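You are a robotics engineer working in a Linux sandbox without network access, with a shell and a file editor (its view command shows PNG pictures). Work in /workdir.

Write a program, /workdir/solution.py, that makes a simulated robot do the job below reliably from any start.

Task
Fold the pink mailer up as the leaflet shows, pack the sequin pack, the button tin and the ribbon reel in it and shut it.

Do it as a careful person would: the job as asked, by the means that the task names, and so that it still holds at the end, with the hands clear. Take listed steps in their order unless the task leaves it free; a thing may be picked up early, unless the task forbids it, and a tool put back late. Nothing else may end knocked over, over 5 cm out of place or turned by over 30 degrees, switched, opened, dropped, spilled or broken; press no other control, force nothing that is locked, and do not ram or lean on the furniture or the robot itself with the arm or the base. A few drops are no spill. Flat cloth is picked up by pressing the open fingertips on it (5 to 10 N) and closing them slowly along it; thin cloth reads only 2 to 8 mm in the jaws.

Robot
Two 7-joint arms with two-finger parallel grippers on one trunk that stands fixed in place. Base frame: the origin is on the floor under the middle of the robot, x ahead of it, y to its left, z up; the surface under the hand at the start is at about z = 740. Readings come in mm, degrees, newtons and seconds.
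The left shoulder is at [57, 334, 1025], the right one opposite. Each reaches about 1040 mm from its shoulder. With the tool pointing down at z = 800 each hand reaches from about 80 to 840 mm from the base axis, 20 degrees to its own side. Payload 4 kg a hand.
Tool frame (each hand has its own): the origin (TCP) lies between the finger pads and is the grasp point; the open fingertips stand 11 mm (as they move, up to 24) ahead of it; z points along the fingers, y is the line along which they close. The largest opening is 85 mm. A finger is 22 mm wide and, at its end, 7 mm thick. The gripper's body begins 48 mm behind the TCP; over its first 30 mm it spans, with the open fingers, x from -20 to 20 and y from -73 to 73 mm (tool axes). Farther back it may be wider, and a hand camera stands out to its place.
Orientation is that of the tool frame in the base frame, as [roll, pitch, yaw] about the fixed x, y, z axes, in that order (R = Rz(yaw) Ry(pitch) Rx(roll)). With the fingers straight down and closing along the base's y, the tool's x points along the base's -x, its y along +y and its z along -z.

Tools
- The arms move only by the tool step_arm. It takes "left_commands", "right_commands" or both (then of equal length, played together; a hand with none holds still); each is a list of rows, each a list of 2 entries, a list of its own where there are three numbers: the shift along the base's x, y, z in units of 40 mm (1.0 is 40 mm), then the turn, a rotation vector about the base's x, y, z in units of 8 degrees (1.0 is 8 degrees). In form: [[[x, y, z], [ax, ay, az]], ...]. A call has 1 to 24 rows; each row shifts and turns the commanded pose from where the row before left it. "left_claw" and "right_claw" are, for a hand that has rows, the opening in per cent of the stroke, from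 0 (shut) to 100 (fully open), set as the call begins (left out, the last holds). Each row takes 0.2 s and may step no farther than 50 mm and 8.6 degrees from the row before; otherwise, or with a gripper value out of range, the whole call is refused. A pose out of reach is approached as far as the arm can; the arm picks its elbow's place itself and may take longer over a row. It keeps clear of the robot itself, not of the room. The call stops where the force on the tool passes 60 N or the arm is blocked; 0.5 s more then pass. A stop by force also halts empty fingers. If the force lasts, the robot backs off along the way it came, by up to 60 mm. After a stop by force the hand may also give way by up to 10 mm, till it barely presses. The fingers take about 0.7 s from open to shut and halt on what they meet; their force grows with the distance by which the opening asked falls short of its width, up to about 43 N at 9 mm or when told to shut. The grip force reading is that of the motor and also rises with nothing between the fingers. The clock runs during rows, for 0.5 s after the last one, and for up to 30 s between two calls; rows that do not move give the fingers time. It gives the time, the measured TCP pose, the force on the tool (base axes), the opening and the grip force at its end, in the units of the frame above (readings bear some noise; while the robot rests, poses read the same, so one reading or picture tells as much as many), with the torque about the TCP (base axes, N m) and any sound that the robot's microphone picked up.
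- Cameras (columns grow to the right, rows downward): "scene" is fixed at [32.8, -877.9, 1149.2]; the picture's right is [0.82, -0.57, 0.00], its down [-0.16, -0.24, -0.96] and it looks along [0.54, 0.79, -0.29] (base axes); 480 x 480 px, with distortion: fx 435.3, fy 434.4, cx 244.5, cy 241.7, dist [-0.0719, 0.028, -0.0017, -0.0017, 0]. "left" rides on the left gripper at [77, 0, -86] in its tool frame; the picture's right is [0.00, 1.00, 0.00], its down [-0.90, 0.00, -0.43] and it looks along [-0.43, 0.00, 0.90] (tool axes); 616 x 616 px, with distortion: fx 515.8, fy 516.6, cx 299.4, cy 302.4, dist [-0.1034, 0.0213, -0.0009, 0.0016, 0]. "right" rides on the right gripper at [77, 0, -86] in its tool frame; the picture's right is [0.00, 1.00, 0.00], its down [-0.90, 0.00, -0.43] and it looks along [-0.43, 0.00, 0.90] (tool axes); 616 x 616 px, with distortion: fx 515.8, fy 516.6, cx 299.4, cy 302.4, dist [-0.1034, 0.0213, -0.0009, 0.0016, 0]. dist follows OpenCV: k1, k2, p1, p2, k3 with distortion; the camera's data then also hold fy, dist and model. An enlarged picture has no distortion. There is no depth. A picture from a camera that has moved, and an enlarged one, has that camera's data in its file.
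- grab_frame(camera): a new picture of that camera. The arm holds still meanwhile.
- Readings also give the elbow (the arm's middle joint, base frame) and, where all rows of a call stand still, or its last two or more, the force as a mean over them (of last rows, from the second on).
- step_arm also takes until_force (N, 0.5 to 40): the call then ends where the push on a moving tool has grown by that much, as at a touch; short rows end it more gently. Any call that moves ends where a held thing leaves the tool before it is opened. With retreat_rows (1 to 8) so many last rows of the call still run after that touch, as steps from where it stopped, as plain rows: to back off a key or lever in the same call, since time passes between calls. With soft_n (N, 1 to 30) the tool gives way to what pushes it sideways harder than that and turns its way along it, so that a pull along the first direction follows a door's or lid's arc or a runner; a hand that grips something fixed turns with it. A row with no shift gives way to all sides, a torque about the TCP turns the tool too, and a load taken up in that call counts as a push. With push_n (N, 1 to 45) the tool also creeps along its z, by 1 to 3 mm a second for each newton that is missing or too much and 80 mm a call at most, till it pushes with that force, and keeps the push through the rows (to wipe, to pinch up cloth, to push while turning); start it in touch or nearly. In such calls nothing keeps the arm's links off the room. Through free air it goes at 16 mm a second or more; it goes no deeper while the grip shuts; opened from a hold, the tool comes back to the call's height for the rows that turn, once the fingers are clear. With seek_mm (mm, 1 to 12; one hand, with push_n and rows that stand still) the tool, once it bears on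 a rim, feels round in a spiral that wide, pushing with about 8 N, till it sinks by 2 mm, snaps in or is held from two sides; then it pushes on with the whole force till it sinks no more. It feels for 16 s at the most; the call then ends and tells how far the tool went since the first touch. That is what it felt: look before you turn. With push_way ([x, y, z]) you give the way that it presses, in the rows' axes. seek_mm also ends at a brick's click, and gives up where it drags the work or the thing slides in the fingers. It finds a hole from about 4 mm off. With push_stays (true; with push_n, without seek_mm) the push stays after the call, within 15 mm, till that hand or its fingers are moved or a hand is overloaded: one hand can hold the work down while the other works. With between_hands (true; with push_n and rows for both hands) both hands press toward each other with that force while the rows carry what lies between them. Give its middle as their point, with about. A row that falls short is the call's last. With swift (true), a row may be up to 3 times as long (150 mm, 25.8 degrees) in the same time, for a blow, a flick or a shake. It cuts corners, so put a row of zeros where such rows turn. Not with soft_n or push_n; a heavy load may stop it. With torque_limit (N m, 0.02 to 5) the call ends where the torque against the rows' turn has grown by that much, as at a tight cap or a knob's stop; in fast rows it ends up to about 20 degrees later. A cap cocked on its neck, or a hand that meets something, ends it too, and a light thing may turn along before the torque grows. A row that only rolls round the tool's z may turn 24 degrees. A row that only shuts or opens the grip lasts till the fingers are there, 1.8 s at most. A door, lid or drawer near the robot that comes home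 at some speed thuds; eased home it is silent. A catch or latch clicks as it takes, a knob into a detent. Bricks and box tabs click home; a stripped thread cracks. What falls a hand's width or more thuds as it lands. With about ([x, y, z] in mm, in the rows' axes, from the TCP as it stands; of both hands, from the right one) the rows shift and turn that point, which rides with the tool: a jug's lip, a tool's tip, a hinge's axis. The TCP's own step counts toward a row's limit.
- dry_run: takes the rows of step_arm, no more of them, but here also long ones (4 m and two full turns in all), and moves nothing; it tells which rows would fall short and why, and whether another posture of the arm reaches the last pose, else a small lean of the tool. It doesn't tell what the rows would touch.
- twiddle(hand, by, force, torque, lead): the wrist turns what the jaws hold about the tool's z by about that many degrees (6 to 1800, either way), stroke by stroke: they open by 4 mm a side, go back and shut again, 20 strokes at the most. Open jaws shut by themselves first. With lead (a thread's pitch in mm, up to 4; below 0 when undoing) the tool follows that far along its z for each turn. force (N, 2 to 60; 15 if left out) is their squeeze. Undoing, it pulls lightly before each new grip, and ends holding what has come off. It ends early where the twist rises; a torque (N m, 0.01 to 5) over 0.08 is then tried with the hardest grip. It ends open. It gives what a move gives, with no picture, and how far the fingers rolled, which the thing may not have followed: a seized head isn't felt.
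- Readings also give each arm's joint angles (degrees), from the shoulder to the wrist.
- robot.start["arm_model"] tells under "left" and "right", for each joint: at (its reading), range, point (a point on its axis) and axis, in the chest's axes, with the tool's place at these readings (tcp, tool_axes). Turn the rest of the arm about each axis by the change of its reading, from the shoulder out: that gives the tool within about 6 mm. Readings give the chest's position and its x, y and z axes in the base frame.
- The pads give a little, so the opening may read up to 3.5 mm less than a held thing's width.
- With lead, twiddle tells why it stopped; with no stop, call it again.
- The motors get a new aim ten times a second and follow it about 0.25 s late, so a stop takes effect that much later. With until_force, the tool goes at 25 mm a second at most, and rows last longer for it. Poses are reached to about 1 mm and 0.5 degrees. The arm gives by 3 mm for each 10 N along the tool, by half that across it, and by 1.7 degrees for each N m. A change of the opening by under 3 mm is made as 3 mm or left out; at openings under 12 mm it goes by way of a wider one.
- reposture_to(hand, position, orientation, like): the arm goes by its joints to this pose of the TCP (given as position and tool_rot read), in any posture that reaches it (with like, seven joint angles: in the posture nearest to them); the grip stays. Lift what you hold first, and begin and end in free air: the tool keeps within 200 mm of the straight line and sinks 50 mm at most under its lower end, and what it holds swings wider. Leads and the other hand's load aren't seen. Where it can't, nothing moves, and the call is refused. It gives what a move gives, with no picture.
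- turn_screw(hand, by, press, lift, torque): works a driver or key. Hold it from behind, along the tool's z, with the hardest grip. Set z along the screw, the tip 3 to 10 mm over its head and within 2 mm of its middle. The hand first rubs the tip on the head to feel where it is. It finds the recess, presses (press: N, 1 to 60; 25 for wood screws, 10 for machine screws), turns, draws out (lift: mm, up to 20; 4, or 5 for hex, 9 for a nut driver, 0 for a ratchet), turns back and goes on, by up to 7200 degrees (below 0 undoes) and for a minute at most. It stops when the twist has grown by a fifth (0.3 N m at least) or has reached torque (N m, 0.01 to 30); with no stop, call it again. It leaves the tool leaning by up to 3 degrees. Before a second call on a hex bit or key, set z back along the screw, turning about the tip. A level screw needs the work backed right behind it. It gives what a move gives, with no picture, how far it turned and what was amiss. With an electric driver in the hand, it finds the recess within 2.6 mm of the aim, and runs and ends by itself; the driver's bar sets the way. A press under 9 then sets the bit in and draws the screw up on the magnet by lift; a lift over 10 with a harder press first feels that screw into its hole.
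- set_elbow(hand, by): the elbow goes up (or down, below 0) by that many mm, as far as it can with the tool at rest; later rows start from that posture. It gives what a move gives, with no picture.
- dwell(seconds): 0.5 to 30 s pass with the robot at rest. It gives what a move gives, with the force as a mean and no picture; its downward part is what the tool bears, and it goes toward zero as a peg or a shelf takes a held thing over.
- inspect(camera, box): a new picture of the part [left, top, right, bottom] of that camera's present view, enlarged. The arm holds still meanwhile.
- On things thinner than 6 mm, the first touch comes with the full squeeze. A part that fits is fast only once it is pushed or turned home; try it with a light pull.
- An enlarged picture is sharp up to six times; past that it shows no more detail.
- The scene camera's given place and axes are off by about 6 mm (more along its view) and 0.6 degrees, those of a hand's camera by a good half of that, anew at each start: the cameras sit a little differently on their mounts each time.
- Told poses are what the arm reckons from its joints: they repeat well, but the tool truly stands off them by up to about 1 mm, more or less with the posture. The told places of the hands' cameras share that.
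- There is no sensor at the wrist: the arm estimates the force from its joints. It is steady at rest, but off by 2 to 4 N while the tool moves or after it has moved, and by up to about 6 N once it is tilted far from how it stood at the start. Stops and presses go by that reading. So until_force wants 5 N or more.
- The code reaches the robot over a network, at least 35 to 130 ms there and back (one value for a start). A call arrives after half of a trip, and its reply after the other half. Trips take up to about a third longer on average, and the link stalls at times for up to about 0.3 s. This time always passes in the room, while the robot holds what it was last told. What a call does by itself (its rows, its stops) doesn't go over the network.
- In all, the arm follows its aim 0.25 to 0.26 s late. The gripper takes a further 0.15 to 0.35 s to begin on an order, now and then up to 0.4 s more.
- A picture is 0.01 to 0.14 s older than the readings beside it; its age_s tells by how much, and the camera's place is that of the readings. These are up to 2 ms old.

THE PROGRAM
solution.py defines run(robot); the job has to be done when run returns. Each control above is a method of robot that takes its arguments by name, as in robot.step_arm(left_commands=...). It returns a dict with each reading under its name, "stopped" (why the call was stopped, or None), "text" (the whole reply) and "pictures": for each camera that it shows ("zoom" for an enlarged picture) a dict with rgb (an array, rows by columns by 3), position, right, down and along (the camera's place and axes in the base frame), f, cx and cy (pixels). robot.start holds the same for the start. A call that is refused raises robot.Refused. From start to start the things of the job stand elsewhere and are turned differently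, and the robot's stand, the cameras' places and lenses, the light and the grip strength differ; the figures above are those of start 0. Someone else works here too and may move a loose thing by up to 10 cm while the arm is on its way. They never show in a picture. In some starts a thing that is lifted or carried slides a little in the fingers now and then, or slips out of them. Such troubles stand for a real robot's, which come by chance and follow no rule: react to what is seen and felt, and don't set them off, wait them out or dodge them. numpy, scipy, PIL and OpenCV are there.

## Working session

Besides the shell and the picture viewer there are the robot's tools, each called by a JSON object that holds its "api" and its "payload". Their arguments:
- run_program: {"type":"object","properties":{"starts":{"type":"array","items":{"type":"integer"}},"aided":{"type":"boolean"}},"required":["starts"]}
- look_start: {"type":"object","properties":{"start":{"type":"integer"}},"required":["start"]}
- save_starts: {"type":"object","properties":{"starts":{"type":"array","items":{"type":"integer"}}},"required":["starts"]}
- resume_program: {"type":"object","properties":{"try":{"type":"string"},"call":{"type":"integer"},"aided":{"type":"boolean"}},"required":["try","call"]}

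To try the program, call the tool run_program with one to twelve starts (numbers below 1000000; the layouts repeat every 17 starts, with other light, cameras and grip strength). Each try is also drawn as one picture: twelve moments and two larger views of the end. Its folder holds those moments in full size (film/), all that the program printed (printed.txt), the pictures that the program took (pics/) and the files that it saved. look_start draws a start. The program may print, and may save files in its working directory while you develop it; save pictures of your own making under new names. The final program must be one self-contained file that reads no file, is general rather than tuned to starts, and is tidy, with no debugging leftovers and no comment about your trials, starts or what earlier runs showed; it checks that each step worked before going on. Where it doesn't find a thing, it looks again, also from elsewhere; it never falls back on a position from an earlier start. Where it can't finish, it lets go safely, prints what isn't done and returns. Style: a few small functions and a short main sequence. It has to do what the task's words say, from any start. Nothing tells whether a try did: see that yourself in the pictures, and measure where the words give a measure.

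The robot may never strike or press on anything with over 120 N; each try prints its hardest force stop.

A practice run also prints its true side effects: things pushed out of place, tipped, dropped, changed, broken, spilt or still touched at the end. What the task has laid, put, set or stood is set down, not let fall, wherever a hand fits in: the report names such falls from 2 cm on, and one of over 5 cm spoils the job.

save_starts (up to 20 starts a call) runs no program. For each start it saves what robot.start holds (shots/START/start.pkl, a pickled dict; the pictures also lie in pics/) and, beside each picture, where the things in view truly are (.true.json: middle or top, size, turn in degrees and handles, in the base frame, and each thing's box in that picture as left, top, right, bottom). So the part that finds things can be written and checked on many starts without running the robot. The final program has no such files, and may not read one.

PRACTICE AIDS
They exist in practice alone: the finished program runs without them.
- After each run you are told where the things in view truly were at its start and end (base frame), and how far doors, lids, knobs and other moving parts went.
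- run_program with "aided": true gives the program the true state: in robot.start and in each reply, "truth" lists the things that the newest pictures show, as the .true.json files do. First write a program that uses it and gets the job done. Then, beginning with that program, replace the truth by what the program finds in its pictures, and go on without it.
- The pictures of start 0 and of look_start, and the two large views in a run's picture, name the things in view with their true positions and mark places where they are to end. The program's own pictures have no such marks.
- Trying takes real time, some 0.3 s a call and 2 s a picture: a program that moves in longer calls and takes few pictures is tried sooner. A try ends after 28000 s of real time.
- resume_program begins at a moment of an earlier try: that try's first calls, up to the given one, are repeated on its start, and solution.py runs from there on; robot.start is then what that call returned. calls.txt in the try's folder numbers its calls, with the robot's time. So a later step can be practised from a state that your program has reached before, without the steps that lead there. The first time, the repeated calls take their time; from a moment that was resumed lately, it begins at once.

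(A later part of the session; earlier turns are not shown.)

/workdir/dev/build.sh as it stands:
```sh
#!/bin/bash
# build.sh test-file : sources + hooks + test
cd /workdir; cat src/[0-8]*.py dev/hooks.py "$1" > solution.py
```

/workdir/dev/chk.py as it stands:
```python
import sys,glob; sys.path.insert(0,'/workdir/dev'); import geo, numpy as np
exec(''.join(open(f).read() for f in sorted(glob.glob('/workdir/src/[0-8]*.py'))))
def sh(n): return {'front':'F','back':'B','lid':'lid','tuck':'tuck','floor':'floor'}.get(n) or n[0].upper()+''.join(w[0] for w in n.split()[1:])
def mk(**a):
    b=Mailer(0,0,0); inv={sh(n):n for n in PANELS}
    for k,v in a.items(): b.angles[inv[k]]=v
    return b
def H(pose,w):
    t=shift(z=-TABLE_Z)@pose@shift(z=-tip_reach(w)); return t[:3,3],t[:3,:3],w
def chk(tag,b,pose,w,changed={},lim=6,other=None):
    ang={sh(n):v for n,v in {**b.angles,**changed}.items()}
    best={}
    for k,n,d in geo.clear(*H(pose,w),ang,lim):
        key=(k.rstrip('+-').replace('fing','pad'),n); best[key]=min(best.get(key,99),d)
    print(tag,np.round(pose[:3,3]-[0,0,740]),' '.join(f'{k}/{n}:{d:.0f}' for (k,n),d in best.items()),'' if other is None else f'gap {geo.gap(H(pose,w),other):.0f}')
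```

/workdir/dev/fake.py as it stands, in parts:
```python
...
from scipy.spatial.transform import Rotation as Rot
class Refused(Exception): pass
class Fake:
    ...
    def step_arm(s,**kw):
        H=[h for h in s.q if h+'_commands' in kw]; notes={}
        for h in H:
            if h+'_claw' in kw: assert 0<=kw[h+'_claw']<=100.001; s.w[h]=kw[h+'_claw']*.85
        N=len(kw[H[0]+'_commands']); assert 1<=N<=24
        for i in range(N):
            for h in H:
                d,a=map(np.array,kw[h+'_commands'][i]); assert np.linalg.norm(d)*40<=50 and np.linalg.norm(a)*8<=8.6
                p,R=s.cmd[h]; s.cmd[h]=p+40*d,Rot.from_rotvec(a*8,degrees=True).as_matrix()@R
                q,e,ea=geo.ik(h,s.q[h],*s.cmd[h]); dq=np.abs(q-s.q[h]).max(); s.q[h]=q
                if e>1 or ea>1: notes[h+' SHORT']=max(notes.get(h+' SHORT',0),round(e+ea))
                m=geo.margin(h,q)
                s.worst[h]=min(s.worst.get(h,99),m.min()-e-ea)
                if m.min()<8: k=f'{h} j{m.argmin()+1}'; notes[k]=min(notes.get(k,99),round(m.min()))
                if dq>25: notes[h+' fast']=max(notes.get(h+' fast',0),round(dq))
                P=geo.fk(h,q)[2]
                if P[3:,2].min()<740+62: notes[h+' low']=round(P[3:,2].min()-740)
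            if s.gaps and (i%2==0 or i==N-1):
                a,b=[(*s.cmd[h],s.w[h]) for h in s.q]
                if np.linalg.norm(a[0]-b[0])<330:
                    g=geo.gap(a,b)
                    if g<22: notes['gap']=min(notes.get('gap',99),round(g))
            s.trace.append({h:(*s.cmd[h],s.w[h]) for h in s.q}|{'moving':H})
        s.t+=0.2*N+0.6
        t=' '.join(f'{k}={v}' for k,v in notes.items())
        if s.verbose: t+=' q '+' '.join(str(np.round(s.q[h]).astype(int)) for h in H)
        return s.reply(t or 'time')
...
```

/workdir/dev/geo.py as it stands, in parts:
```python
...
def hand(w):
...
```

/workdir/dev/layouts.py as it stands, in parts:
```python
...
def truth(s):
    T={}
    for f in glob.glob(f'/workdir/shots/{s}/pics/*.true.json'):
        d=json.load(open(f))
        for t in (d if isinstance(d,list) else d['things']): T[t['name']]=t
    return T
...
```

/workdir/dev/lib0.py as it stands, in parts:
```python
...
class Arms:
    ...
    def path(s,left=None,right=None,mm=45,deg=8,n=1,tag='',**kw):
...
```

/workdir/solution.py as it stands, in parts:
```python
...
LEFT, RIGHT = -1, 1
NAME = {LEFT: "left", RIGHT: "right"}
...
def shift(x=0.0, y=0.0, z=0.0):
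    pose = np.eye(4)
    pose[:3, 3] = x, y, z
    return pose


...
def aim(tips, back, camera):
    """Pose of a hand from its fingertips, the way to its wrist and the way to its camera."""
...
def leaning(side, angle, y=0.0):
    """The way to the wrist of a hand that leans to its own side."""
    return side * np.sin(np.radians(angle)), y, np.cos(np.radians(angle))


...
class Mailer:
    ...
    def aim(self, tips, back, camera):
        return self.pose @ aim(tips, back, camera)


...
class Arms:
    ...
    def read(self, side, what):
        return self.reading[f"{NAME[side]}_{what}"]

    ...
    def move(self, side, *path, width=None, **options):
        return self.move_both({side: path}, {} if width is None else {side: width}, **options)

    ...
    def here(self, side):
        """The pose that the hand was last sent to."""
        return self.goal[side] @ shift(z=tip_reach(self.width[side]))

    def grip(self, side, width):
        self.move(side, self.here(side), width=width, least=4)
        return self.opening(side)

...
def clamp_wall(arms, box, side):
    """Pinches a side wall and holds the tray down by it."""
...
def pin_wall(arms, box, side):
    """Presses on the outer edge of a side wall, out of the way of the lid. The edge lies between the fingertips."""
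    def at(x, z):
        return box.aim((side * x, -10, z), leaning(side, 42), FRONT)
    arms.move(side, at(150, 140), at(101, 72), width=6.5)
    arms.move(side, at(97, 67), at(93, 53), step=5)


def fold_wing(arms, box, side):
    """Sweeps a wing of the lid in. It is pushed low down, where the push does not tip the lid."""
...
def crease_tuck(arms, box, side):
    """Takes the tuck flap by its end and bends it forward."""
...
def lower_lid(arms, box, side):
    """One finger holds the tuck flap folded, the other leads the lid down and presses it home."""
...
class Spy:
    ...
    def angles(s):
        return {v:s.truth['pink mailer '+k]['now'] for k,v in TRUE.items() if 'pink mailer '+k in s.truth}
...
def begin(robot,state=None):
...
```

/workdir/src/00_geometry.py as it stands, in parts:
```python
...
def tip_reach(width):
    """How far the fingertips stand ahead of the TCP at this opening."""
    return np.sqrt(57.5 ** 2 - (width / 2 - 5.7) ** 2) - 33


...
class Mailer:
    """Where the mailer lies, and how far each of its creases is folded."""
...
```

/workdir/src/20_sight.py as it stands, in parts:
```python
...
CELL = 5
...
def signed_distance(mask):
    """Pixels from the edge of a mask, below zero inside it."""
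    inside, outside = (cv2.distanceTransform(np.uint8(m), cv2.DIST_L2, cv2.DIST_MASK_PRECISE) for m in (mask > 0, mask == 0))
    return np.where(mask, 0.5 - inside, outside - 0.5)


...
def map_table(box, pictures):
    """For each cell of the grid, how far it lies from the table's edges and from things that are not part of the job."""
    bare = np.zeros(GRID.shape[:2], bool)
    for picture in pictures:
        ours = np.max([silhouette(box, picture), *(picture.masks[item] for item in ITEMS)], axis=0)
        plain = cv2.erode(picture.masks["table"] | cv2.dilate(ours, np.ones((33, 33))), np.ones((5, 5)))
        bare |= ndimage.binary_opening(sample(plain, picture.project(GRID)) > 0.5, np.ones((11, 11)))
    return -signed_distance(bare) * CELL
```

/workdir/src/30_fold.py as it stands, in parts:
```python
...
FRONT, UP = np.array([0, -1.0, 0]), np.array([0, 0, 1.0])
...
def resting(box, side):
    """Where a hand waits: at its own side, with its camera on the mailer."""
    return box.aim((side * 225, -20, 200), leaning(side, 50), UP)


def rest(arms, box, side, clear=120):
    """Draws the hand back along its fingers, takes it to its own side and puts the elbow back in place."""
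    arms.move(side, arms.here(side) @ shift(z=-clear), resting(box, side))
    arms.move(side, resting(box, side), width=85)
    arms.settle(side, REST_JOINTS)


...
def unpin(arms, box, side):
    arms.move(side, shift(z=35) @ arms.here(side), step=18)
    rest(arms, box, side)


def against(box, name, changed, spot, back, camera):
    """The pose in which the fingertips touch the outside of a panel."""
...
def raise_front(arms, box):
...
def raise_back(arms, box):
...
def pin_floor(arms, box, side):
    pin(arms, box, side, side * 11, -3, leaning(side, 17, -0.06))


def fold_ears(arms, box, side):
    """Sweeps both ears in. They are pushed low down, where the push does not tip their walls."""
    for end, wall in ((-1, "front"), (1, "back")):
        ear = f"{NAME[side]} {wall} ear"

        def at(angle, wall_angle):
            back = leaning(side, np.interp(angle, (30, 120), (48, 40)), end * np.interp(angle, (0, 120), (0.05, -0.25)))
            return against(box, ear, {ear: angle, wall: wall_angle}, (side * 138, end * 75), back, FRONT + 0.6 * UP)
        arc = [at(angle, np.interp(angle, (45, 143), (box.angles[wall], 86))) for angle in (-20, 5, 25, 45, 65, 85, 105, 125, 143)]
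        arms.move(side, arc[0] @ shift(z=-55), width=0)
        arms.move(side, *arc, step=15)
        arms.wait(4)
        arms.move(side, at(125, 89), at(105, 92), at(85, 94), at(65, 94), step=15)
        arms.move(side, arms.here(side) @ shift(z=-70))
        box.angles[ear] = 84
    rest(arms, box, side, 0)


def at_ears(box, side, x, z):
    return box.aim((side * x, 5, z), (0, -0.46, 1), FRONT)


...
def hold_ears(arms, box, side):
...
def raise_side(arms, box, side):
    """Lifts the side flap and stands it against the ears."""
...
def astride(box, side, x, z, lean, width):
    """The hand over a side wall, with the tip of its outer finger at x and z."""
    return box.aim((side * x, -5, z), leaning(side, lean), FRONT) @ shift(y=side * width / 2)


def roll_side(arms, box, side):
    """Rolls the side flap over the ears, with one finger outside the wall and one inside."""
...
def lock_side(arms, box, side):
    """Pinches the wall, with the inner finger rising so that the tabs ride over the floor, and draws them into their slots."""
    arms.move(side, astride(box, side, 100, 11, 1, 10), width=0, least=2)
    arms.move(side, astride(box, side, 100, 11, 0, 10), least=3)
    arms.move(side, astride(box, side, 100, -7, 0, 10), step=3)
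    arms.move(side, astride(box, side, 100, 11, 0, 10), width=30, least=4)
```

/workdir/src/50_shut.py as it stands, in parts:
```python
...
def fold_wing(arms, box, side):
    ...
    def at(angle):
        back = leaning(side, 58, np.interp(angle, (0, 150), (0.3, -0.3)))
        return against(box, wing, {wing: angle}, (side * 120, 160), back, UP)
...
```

View /workdir/dev/a.png

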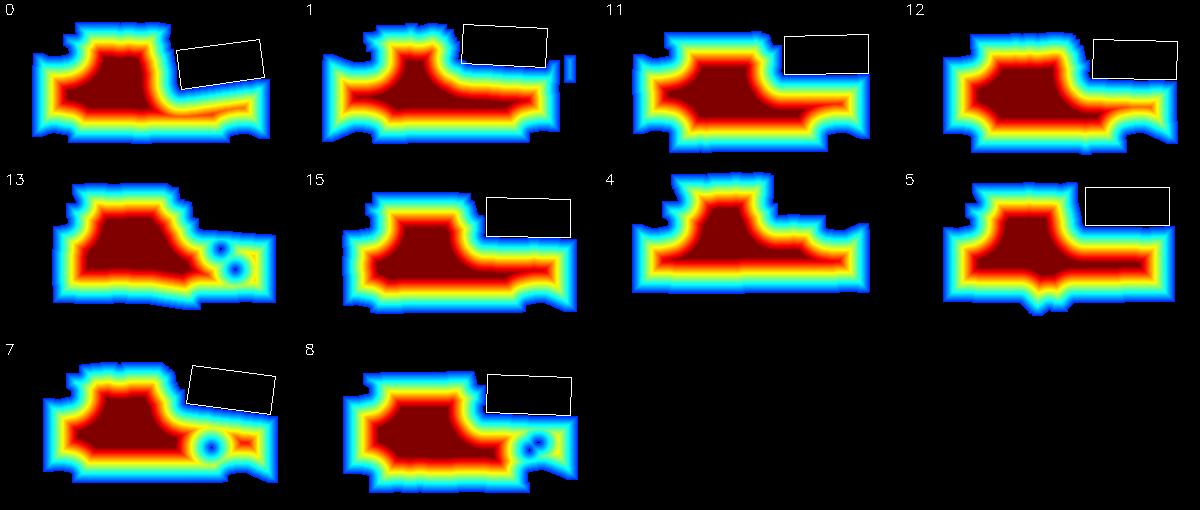

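```bash
cd /workdir
python - <<'E'
s=open('src/20_sight.py').read()
s=s.replace("return -signed_distance(bare) * CELL","return -signed_distance(ndimage.binary_fill_holes(bare)) * CELL")
open('src/20_sight.py','w').write(s)
s=open('src/30_fold.py').read()
s=s.replace("return box.aim((side * 225, -20, 200), leaning(side, 50), UP)","return box.aim((side * 210, -15, 235), leaning(side, 50), UP)")
s=s.replace("    arms.move(side, astride(box, side, 100, 11, 0, 10), width=30, least=4)\n","")
open('src/30_fold.py','w').write(s)
E
cat > dev/t6.py <<'E'
look=true_look
def run(robot):
    spy,arms,box=begin(robot)
    for s in NAME: rest(arms,box,s,0)
    raise_front(arms,box); raise_back(arms,box)
    pin_floor(arms,box,RIGHT); fold_ears(arms,box,LEFT); unpin(arms,box,RIGHT)
    pin_floor(arms,box,LEFT); fold_ears(arms,box,RIGHT); raise_side(arms,box,RIGHT)
    hold_ears(arms,box,LEFT); roll_side(arms,box,RIGHT); lock_side(arms,box,RIGHT)
    arms.move(LEFT,at_ears(box,LEFT,96,9),width=34,least=4); arms.move(LEFT,shift(z=100)@arms.here(LEFT)); rest(arms,box,LEFT,0)
    raise_side(arms,box,LEFT); roll_side(arms,box,LEFT); lock_side(arms,box,LEFT)
    for s in NAME: arms.grip(s,30); rest(arms,box,s)
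    box.angles.update(front=89,back=89)
    S=SHUT
    clamp_wall(arms,box,-S)
    crease_tuck(arms,box,S); rest(arms,box,S,0)
    fold_wing(arms,box,S); rest(arms,box,S,0)
    pin_wall(arms,box,S); arms.grip(-S,32); rest(arms,box,-S,90)
    fold_wing(arms,box,-S); rest(arms,box,-S,0)
    lower_lid(arms,box,-S); unpin(arms,box,-S); unpin(arms,box,S)
SHUT=RIGHT
E
cat > dev/leaf.py <<'E'
"""offline: leaflet clearance of a whole run, for all layouts"""
import sys,os,glob,pickle,numpy as np; sys.path.insert(0,'/workdir/dev'); import geo,fake
from layouts import truth
def leaflets():
    L={}
    for s in range(17):
        T=truth(s); f=f'/workdir/runs/027_start{s}/survey.pkl'
        if os.path.exists(f): T.update(pickle.load(open(f,'rb'))['truth'])
        if 'leaflet' in T: L[s]=(*T['leaflet']['centre'][:2],T['leaflet']['yaw'])
    for s,(x,y,a) in {6:(591,-121,-90),9:(691,-59,-80),4:(750,-158,-90),2:(735,-121,-90),13:(717,-207,-95)}.items():
        r=np.radians(a); L.setdefault(s,(x+210*np.cos(r)-96*np.sin(r),y+210*np.sin(r)+96*np.cos(r),a))
    return dict(sorted(L.items()))
def dist(P,l):
    r=np.radians(l[2]); q=P-[l[0],l[1],740]; u=q[:,0]*np.cos(r)+q[:,1]*np.sin(r); v=-q[:,0]*np.sin(r)+q[:,1]*np.cos(r)
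    a=np.abs(u)-210; b=np.maximum((np.abs(v)-96.5)*0.94+q[:,2]*0.342,q[:,2]-265)
    return np.where((a>0)|(b>0),np.hypot(np.maximum(a,0),np.maximum(b,0)),np.maximum(a,b))
def points(st,h):
    p,R,w=st[h]; return np.vstack(list(geo.hand(w).values()))[::12]@R.T+p
if __name__=='__main__':
  L=leaflets(); os.makedirs('/tmp/off',exist_ok=True); os.chdir('/tmp/off')
  for place in eval(sys.argv[1]):
    g={}; exec(compile(open('/workdir/solution.py').read(),'solution','exec'),g)
    if len(place)>3: g['SHUT']=place[3]
    r=fake.Fake(15,place[:3]); r.gaps=False
    init=g['Spy'].__init__
    def quiet(s,robot): init(s,robot); s.quiet=True; s.zoom=lambda *a,**k:None
    g['Spy'].__init__=quiet
    g['run'](r); print('==',place,'time',round(r.t))
    import re; notes={}
    for l in open('log.txt'):
        for k,v in re.findall(r'((?:left|right) \w+)=(-?\d+)',l):
            key=l.split()[1]+':'+k[0]+k.split()[1]; notes[key]=(max if 'SHORT' in k or 'fast' in k else min)(notes.get(key,int(v)),int(v))
    print('  ',' '.join(f'{k}={v}' for k,v in notes.items()))
    best={}
    for st in r.trace[12:]:
        if 'right' in st['moving']:
            P=points(st,'right')
            for s,l in L.items():
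                d=dist(P,l).min()
                if d<best.get(s,(60,))[0]: best[s]=(d,st['fn'])
    print('  ',' '.join(f'{s}:{d:.0f}({fn})' for s,(d,fn) in sorted(best.items())))
E
python - <<'E'
s=open('/workdir/dev/fake.py').read()
s=s.replace("|{'moving':H})","|{'moving':H,'fn':caller()})").replace("class Refused","""def caller():
    fr=sys._getframe(2)
    while fr.f_code.co_name in ('call','move','move_both','wait','grip','settle','<listcomp>'): fr=fr.f_back
    return fr.f_code.co_name
class Refused""")
open('/workdir/dev/fake.py','w').write(s)
E
dev/build.sh dev/t6.py; time python dev/leaf.py "[(505,100,-90),(505,160,-90),(505,200,-90),(505,160,-100),(505,160,-90,-1),(505,200,-100,-1)]"
```

```text
== (505, 100, -90) time 382
   pry:rfast=29 run:lfast=31 roll_side:lj7=0 lower_lid:lfast=39
   0:-41(fold_ears) 1:34(fold_wing) 3:-7(fold_wing) 6:-26(fold_ears) 7:26(fold_wing) 8:-0(fold_wing) 9:55(pin) 10:-8(fold_wing) 11:-1(fold_wing) 12:-14(fold_wing) 14:39(fold_wing) 15:31(fold_wing) 16:9(fold_wing)
== (505, 160, -90) time 386
   pry:rfast=25 fold_ears:lj7=6 run:lfast=32 roll_side:lj7=3 crease_tuck:rj2=2 crease_tuck:rlow=58 crease_tuck:rfast=25 lower_lid:lfast=42 lower_lid:lj4=4
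   0:-26(fold_ears) 1:37(fold_wing) 3:-6(fold_wing) 6:-24(fold_wing) 7:33(fold_wing) 8:2(fold_wing) 9:56(fold_wing) 10:-4(fold_wing) 11:-1(fold_wing) 12:-12(fold_wing) 14:47(fold_wing) 15:32(fold_wing) 16:17(fold_wing)
== (505, 200, -90) time 396
   pry:rfast=26 fold_ears:lj7=3 rest:lj7=8 run:lfast=31 roll_side:lj7=4 crease_tuck:rj2=3 crease_tuck:rlow=62 crease_tuck:rfast=25 fold_wing:lj6=5 lower_lid:lfast=84 lower_lid:lj4=0
   0:-19(fold_wing) 1:39(fold_wing) 3:-5(fold_wing) 6:-21(fold_wing) 7:39(fold_wing) 8:3(fold_wing) 10:-2(fold_wing) 11:-2(fold_wing) 12:-5(fold_wing) 14:52(fold_wing) 15:33(fold_wing) 16:24(fold_wing)
== (505, 160, -100) time 396
   fold_ears:lj7=3 rest:lj7=7 draw_ears:lfast=25 run:lfast=34 roll_side:lj7=0 crease_tuck:rj4=1 crease_tuck:rj2=0 crease_tuck:rlow=43 crease_tuck:rSHORT=18 rest:rSHORT=12 rest:rj2=0 rest:rlow=44 rest:rj4=0 fold_wing:lj6=3 fold_wing:lSHORT=35 lower_lid:lj4=0 lower_lid:lfast=27
   0:-4(fold_wing) 3:37(fold_wing) 6:20(fold_ears) 12:51(fold_wing)
== (505, 160, -90, -1) time 384
   pry:rfast=25 fold_ears:lj7=6 run:lfast=32 roll_side:lj7=3 pin_wall:lj7=4 lower_lid:rSHORT=5 lower_lid:rj4=-6 lower_lid:rfast=101 lower_lid:rj6=5 rest:rj6=0 unpin:lj7=8 rest:lj7=4
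   0:-26(fold_ears) 1:37(fold_wing) 3:-6(fold_wing) 6:-24(fold_wing) 7:33(fold_wing) 8:2(fold_wing) 9:56(fold_wing) 10:-4(fold_wing) 11:-1(fold_wing) 12:-12(fold_wing) 14:47(fold_wing) 15:32(fold_wing) 16:17(fold_wing)
== (505, 200, -100, -1) time 396
   rest:lj6=0 fold_ears:lj7=0 rest:lj7=1 run:lfast=34 roll_side:lj7=1 crease_tuck:lj6=0 fold_wing:lSHORT=30 fold_wing:lj6=2 pin_wall:lj7=2 lower_lid:rj4=-7 lower_lid:rSHORT=16 lower_lid:rfast=109 lower_lid:rj6=6 unpin:rj6=7 rest:rj6=1 unpin:lj7=6
   0:1(fold_wing) 3:57(fold_ears) 6:29(fold_wing) 12:53(fold_wing)
real	0m10.347s
user	0m9.829s
sys	0m0.197s
```

```bash
cd /workdir && python - <<'E'
s=open('src/30_fold.py').read()
s=s.replace("end * np.interp(angle, (0, 120), (0.05, -0.25)))","np.interp(angle, (0, 120), (-0.1 - 0.05 * end, -0.25 * end)))")
open('src/30_fold.py','w').write(s)
s=open('src/50_shut.py').read()
s=s.replace("np.interp(angle, (0, 150), (0.3, -0.3))","np.interp(angle, (50, 150), (-0.12, -0.3))")
open('src/50_shut.py','w').write(s)
E
dev/build.sh dev/t6.py; python dev/leaf.py "[(505,100,-90),(505,130,-90),(520,140,-90),(505,120,-94),(505,150,-94)]"
cat > /tmp/c1.py <<'E'
exec(open('/workdir/dev/chk.py').read())
b=mk(F=81,B=80)
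for new in (0,1):
  for side in (RIGHT,):
    end=1; wall='back'; ear=f"{NAME[side]} {wall} ear"
    for angle in (-20,5,25,45,65,85):
        yl=np.interp(angle, (0, 120), (-0.1 - 0.05 * end, -0.25 * end)) if new else end * np.interp(angle, (0, 120), (0.05, -0.25))
        back = leaning(side, np.interp(angle, (30, 120), (48, 40)), yl)
        ch={ear: angle, wall: 80}
        chk(f'ear{new} {angle}',b,against(b, ear, ch, (side * 138, end * 75), back, FRONT + 0.6 * UP),0,{**ch,ear:max(angle,0)},lim=3)
b=mk(F=89,B=89,tuck=55,Ro=90,Rt=90,Ri=90,Lo=90,Lt=90,Li=90,Rbe=90,Rfe=90,Lbe=90,Lfe=90)
for new in (0,1):
    for angle in (-25,0,25,50,75,100,125,150):
        back = leaning(RIGHT, 58, np.interp(angle, (50, 150), (-0.12, -0.3)) if new else np.interp(angle, (0, 150), (0.3, -0.3)))
        chk(f'wing{new} {angle}',b,against(b, 'right wing', {'right wing': angle}, (120, 160), back, UP),0,{'right wing':max(angle,0)},lim=3)
E
python /tmp/c1.py
```

```text
== (505, 100, -90) time 384
   pry:rfast=29 run:lfast=31 roll_side:lj7=2 lower_lid:lfast=39
   0:-22(fold_ears) 1:58(pin) 3:20(fold_ears) 6:-7(fold_ears) 8:52(fold_ears) 9:55(pin) 10:44(fold_ears) 11:39(fold_ears) 12:42(fold_ears) 14:51(pin)
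== (505, 130, -90) time 386
   pry:rfast=27 draw_ears:lfast=28 run:lfast=34 roll_side:lj7=5 crease_tuck:rj5=4 lower_lid:lfast=37 lower_lid:lj4=7
   0:-12(fold_ears) 3:22(fold_ears) 6:0(fold_ears) 10:56(pry) 11:52(fold_ears) 12:45(pry)
== (520, 140, -90) time 384
   pry:rfast=25 fold_ears:lj7=8 run:lfast=37 roll_side:lj7=5 crease_tuck:rj5=3 lower_lid:lfast=54 lower_lid:lj4=7
   0:-8(pry) 3:12(fold_ears) 6:-6(fold_ears) 8:55(pry) 10:43(pry) 11:44(fold_ears) 12:31(pry)
== (505, 120, -94) time 396
   pry:rfast=26 fold_ears:lj7=8 draw_ears:lfast=27 run:lfast=34 roll_side:lj7=2 crease_tuck:rj2=1 crease_tuck:rlow=49 crease_tuck:rj4=6 rest:rj4=7 lower_lid:lfast=54 lower_lid:lj4=5
   0:-6(fold_ears) 3:36(fold_ears) 6:9(fold_ears) 11:60(fold_ears)
== (505, 150, -94) time 396
   fold_ears:lj7=6 run:lfast=32 roll_side:lj7=0 crease_tuck:rj2=1 crease_tuck:rlow=52 crease_tuck:rj4=6 rest:rj4=6 lower_lid:lfast=56 lower_lid:lj4=2
   0:5(fold_ears) 3:40(fold_ears) 6:20(fold_ears)
ear0 -20 [130.  91.  12.]  
ear0 5 [139.  72.  16.] pad/Rbe:-0 
ear0 25 [139.  55.  18.] pad/Rbe:-0 
ear0 45 [134.  40.  21.] pad/Rbe:-0 
ear0 65 [124.  28.  23.] pad/Rbe:-0 
ear0 85 [108.  20.  25.] pad/Rbe:-0 
ear1 -20 [130.  92.  12.]  
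ear1 5 [139.  72.  15.] pad/Rbe:-1 
ear1 25 [139.  55.  18.] pad/Rbe:0 
ear1 45 [134.  41.  21.] pad/Rbe:-0 
ear1 65 [124.  28.  23.] pad/Rbe:-0 
ear1 85 [109.  20.  25.] pad/Rbe:-0 
wing0 -25 [110.  89. 102.]  
wing0 0 [120.  74. 102.] pad/Rw:-0 
wing0 25 [121.  56. 103.] pad/Rw:-0 
wing0 50 [115.  41. 103.] pad/Rw:0 
wing0 75 [103.  31. 103.] pad/Rw:0 
wing0 100 [ 89.  27. 103.] pad/Rw:0 
wing0 125 [ 75.  29. 103.] pad/Rw:0 
wing0 150 [ 63.  37. 103.] pad/Rw:0 
wing1 -25 [109.  91. 102.] link/Rw:-1 
wing1 0 [120.  77. 102.] pad/Rw:-1 link/Rw:1 
wing1 25 [122.  59. 103.] pad/Rw:-0 
wing1 50 [116.  42. 103.] pad/Rw:-0 
wing1 75 [104.  31. 103.] pad/Rw:-0 
wing1 100 [ 89.  27. 103.] pad/Rw:0 
wing1 125 [ 74.  29. 103.] pad/Rw:-0 
wing1 150 [ 63.  37. 103.] pad/Rw:0 
```

```bash
cd /workdir && cat > /tmp/c2.py <<'E'
exec(open('/workdir/dev/chk.py').read())
import leaf; L=leaf.leaflets(); print({s:tuple(np.round(v)) for s,v in L.items() if s in(0,3,6,12,14)})
b=mk(F=81,B=80); B=Mailer(505,125,-90); B.angles=b.angles
side=RIGHT; end=1; wall='back'; ear=f"{NAME[side]} {wall} ear"
for lean,yl,up in ((48,-.15,.6),(48,-.3,.6),(48,-.4,.6),(42,-.3,.6),(48,-.3,0),(48,-.3,1.5)):
    print('--',lean,yl,up)
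    for angle,bk in ((-14,55),(-14,0),(5,0),(25,0)):
        back = leaning(side, lean, yl); ch={ear: angle, wall: 80}
        pose=against(B, ear, ch, (side * 138, end * 75), back, FRONT + up * UP)@shift(z=-bk); t=pose@shift(z=-tip_reach(0))
        d={s:min((round(leaf.dist(v@t[:3,:3].T+t[:3,3],L[s]).min()),k) for k,v in geo.hand(0).items()) for s in (0,6)}
        chk(f'{angle} {d}',b,against(b, ear, ch, (side * 138, end * 75), back, FRONT + up * UP)@shift(z=-bk),0,{**ch,ear:max(angle,0)},lim=4)
E
python /tmp/c2.py
```

```text
{0: (np.float64(679.0), np.float64(-352.0), np.float64(-82.0)), 3: (np.float64(715.0), np.float64(-311.0), np.float64(-92.0)), 6: (np.float64(687.0), np.float64(-331.0), np.float64(-90.0)), 12: (np.float64(701.0), np.float64(-424.0), np.float64(-91.0)), 14: (np.float64(787.0), np.float64(-248.0), np.float64(-98.0))}
-- 48 -0.15 0.6
-14 {0: (-14, 'box'), 6: (8, 'box')} [173.  79.  49.]  
-14 {0: (-1, 'wrist'), 6: (-1, 'box')} [133.  87.  13.]  
5 {0: (2, 'box'), 6: (9, 'box')} [139.  72.  15.] pad/Rbe:-1 
25 {0: (7, 'box'), 6: (25, 'box')} [139.  55.  18.] pad/Rbe:0 
-- 48 -0.3 0.6
-14 {0: (1, 'box'), 6: (30, 'box')} [172.  72.  48.]  
-14 {0: (7, 'box'), 6: (10, 'box')} [133.  88.  13.] pad/Rbe:2 link/Rbe:0 
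5 {0: (10, 'box'), 6: (23, 'box')} [139.  72.  15.] pad/Rbe:-1 
25 {0: (23, 'box'), 6: (38, 'box')} [140.  56.  18.] pad/Rbe:-0 
-- 48 -0.4 0.6
-14 {0: (13, 'box'), 6: (44, 'box')} [171.  67.  47.]  
-14 {0: (11, 'box'), 6: (19, 'box')} [133.  88.  13.] pad/Rbe:0 link/Rbe:-1 
5 {0: (20, 'box'), 6: (31, 'box')} [139.  72.  15.] pad/Rbe:-1 
25 {0: (32, 'box'), 6: (47, 'box')} [140.  56.  18.] pad/Rbe:-1 
-- 42 -0.3 0.6
-14 {0: (9, 'box'), 6: (35, 'box')} [168.  72.  52.]  
-14 {0: (16, 'box'), 6: (16, 'box')} [133.  88.  13.] pad/Rbe:1 link/Rbe:-1 link/Rw:4 
5 {0: (18, 'box'), 6: (28, 'box')} [139.  72.  16.] pad/Rbe:-1 link/Rbe:4 
25 {0: (31, 'box'), 6: (44, 'box')} [139.  55.  18.] pad/Rbe:-1 
-- 48 -0.3 0
-14 {0: (5, 'box'), 6: (34, 'box')} [173.  68.  49.]  
-14 {0: (17, 'box'), 6: (16, 'box')} [134.  84.  13.] pad/Rbe:-1 link/Rbe:-0 
5 {0: (14, 'box'), 6: (23, 'box')} [139.  71.  16.] pad/Rbe:-1 
25 {0: (24, 'box'), 6: (36, 'box')} [140.  57.  18.] pad/Rbe:-1 
-- 48 -0.3 1.5
-14 {0: (-1, 'box'), 6: (29, 'link+')} [171.  74.  48.]  
-14 {0: (7, 'box'), 6: (9, 'box')} [132.  89.  12.] pad/Rbe:2 link/Rbe:0 
5 {0: (7, 'box'), 6: (20, 'box')} [139.  75.  15.] pad/Rbe:-1 
25 {0: (21, 'box'), 6: (38, 'box')} [140.  57.  18.] pad/Rbe:-0 
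```

```bash
cd /workdir && python - <<'E'
s=open('src/30_fold.py').read()
s=s.replace("np.interp(angle, (0, 120), (-0.1 - 0.05 * end, -0.25 * end)))","np.interp(angle, (0, 120), (-0.175 - 0.125 * end, -0.25 * end)))")
s=s.replace("np.interp(angle, (30, 120), (48, 40))","np.interp(angle, (30, 120), (45, 40))").replace("for angle in (-20, 5, 25, 45, 65, 85, 105, 125, 143)]","for angle in (-16, 5, 25, 45, 65, 85, 105, 125, 143)]").replace("arms.move(side, arc[0] @ shift(z=-55), width=0)","arms.move(side, shift(z=45) @ arc[0] @ shift(z=-45), arc[0] @ shift(z=-45), width=0)")
open('src/30_fold.py','w').write(s)
s=open('src/50_shut.py').read()
s=s.replace("(-0.12, -0.3))","(-0.05, -0.3))")
open('src/50_shut.py','w').write(s)
E
dev/build.sh dev/t6.py; python dev/leaf.py "[(450,90,-90),(470,90,-90),(485,90,-90),(485,120,-90),(495,120,-90),(495,150,-90),(485,120,-86),(485,120,-90,-1),(520,150,-90)]"
```

```text
== (450, 90, -90) time 384
   pry:rfast=26 pry:rj4=7 raise_back:lj2=4 draw_ears:lj4=8 run:lfast=32 roll_side:lj7=1 crease_tuck:rj4=4 crease_tuck:rj5=7 rest:rj4=4 lower_lid:lj4=6 lower_lid:lfast=36
   0:23(fold_wing) 6:49(fold_wing)
== (470, 90, -90) time 384
   pry:rfast=29 raise_back:lj2=6 run:lfast=31 roll_side:lj7=5 crease_tuck:rj4=7 rest:rj4=8 lower_lid:lfast=33
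   0:5(fold_wing) 3:59(fold_wing) 6:31(fold_wing)
== (485, 90, -90) time 384
   pry:rfast=30 raise_back:lj2=8 run:lfast=34 roll_side:lj7=4 lower_lid:lfast=35
   0:-6(fold_wing) 1:56(pin) 3:45(fold_wing) 6:17(fold_wing) 9:56(pin)
== (485, 120, -90) time 384
   pry:rfast=29 run:lfast=31 roll_side:lj7=1 crease_tuck:rj5=2 lower_lid:lj4=6 lower_lid:lfast=44
   0:10(pry) 3:51(fold_wing) 6:25(fold_wing)
== (495, 120, -90) time 384
   pry:rfast=28 draw_ears:lfast=26 run:lfast=35 roll_side:lj7=5 crease_tuck:rj5=5 lower_lid:lj4=7 lower_lid:lfast=52
   0:5(pry) 3:42(fold_wing) 6:16(fold_wing) 12:54(pry)
== (495, 150, -90) time 386
   pry:rfast=25 fold_ears:lj7=8 run:lfast=34 roll_side:lj7=4 crease_tuck:rj2=3 crease_tuck:rlow=62 crease_tuck:rfast=26 lower_lid:lj4=4 lower_lid:lfast=40
   0:12(pry) 3:50(fold_wing) 6:25(pry) 12:55(pry)
== (485, 120, -86) time 384
   pry:rfast=30 raise_back:lj2=6 run:lfast=31 roll_side:lj7=5 lower_lid:lj4=8 lower_lid:lfast=34
   0:3(pry) 3:40(fold_wing) 6:14(fold_wing) 10:48(pry) 11:56(pry) 12:36(pry)
== (485, 120, -90, -1) time 384
   pry:rfast=29 run:lfast=31 roll_side:lj7=1
   0:10(pry) 3:51(fold_wing) 6:25(fold_wing)
== (520, 150, -90) time 396
   pry:rfast=26 draw_ears:lfast=26 run:lfast=35 roll_side:lj7=2 crease_tuck:rj2=1 crease_tuck:rlow=49 lower_lid:lfast=43 lower_lid:lj4=6
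   0:-10(pry) 3:27(fold_wing) 6:7(pry) 8:55(pry) 10:45(pry) 11:49(pry) 12:31(pry)
```

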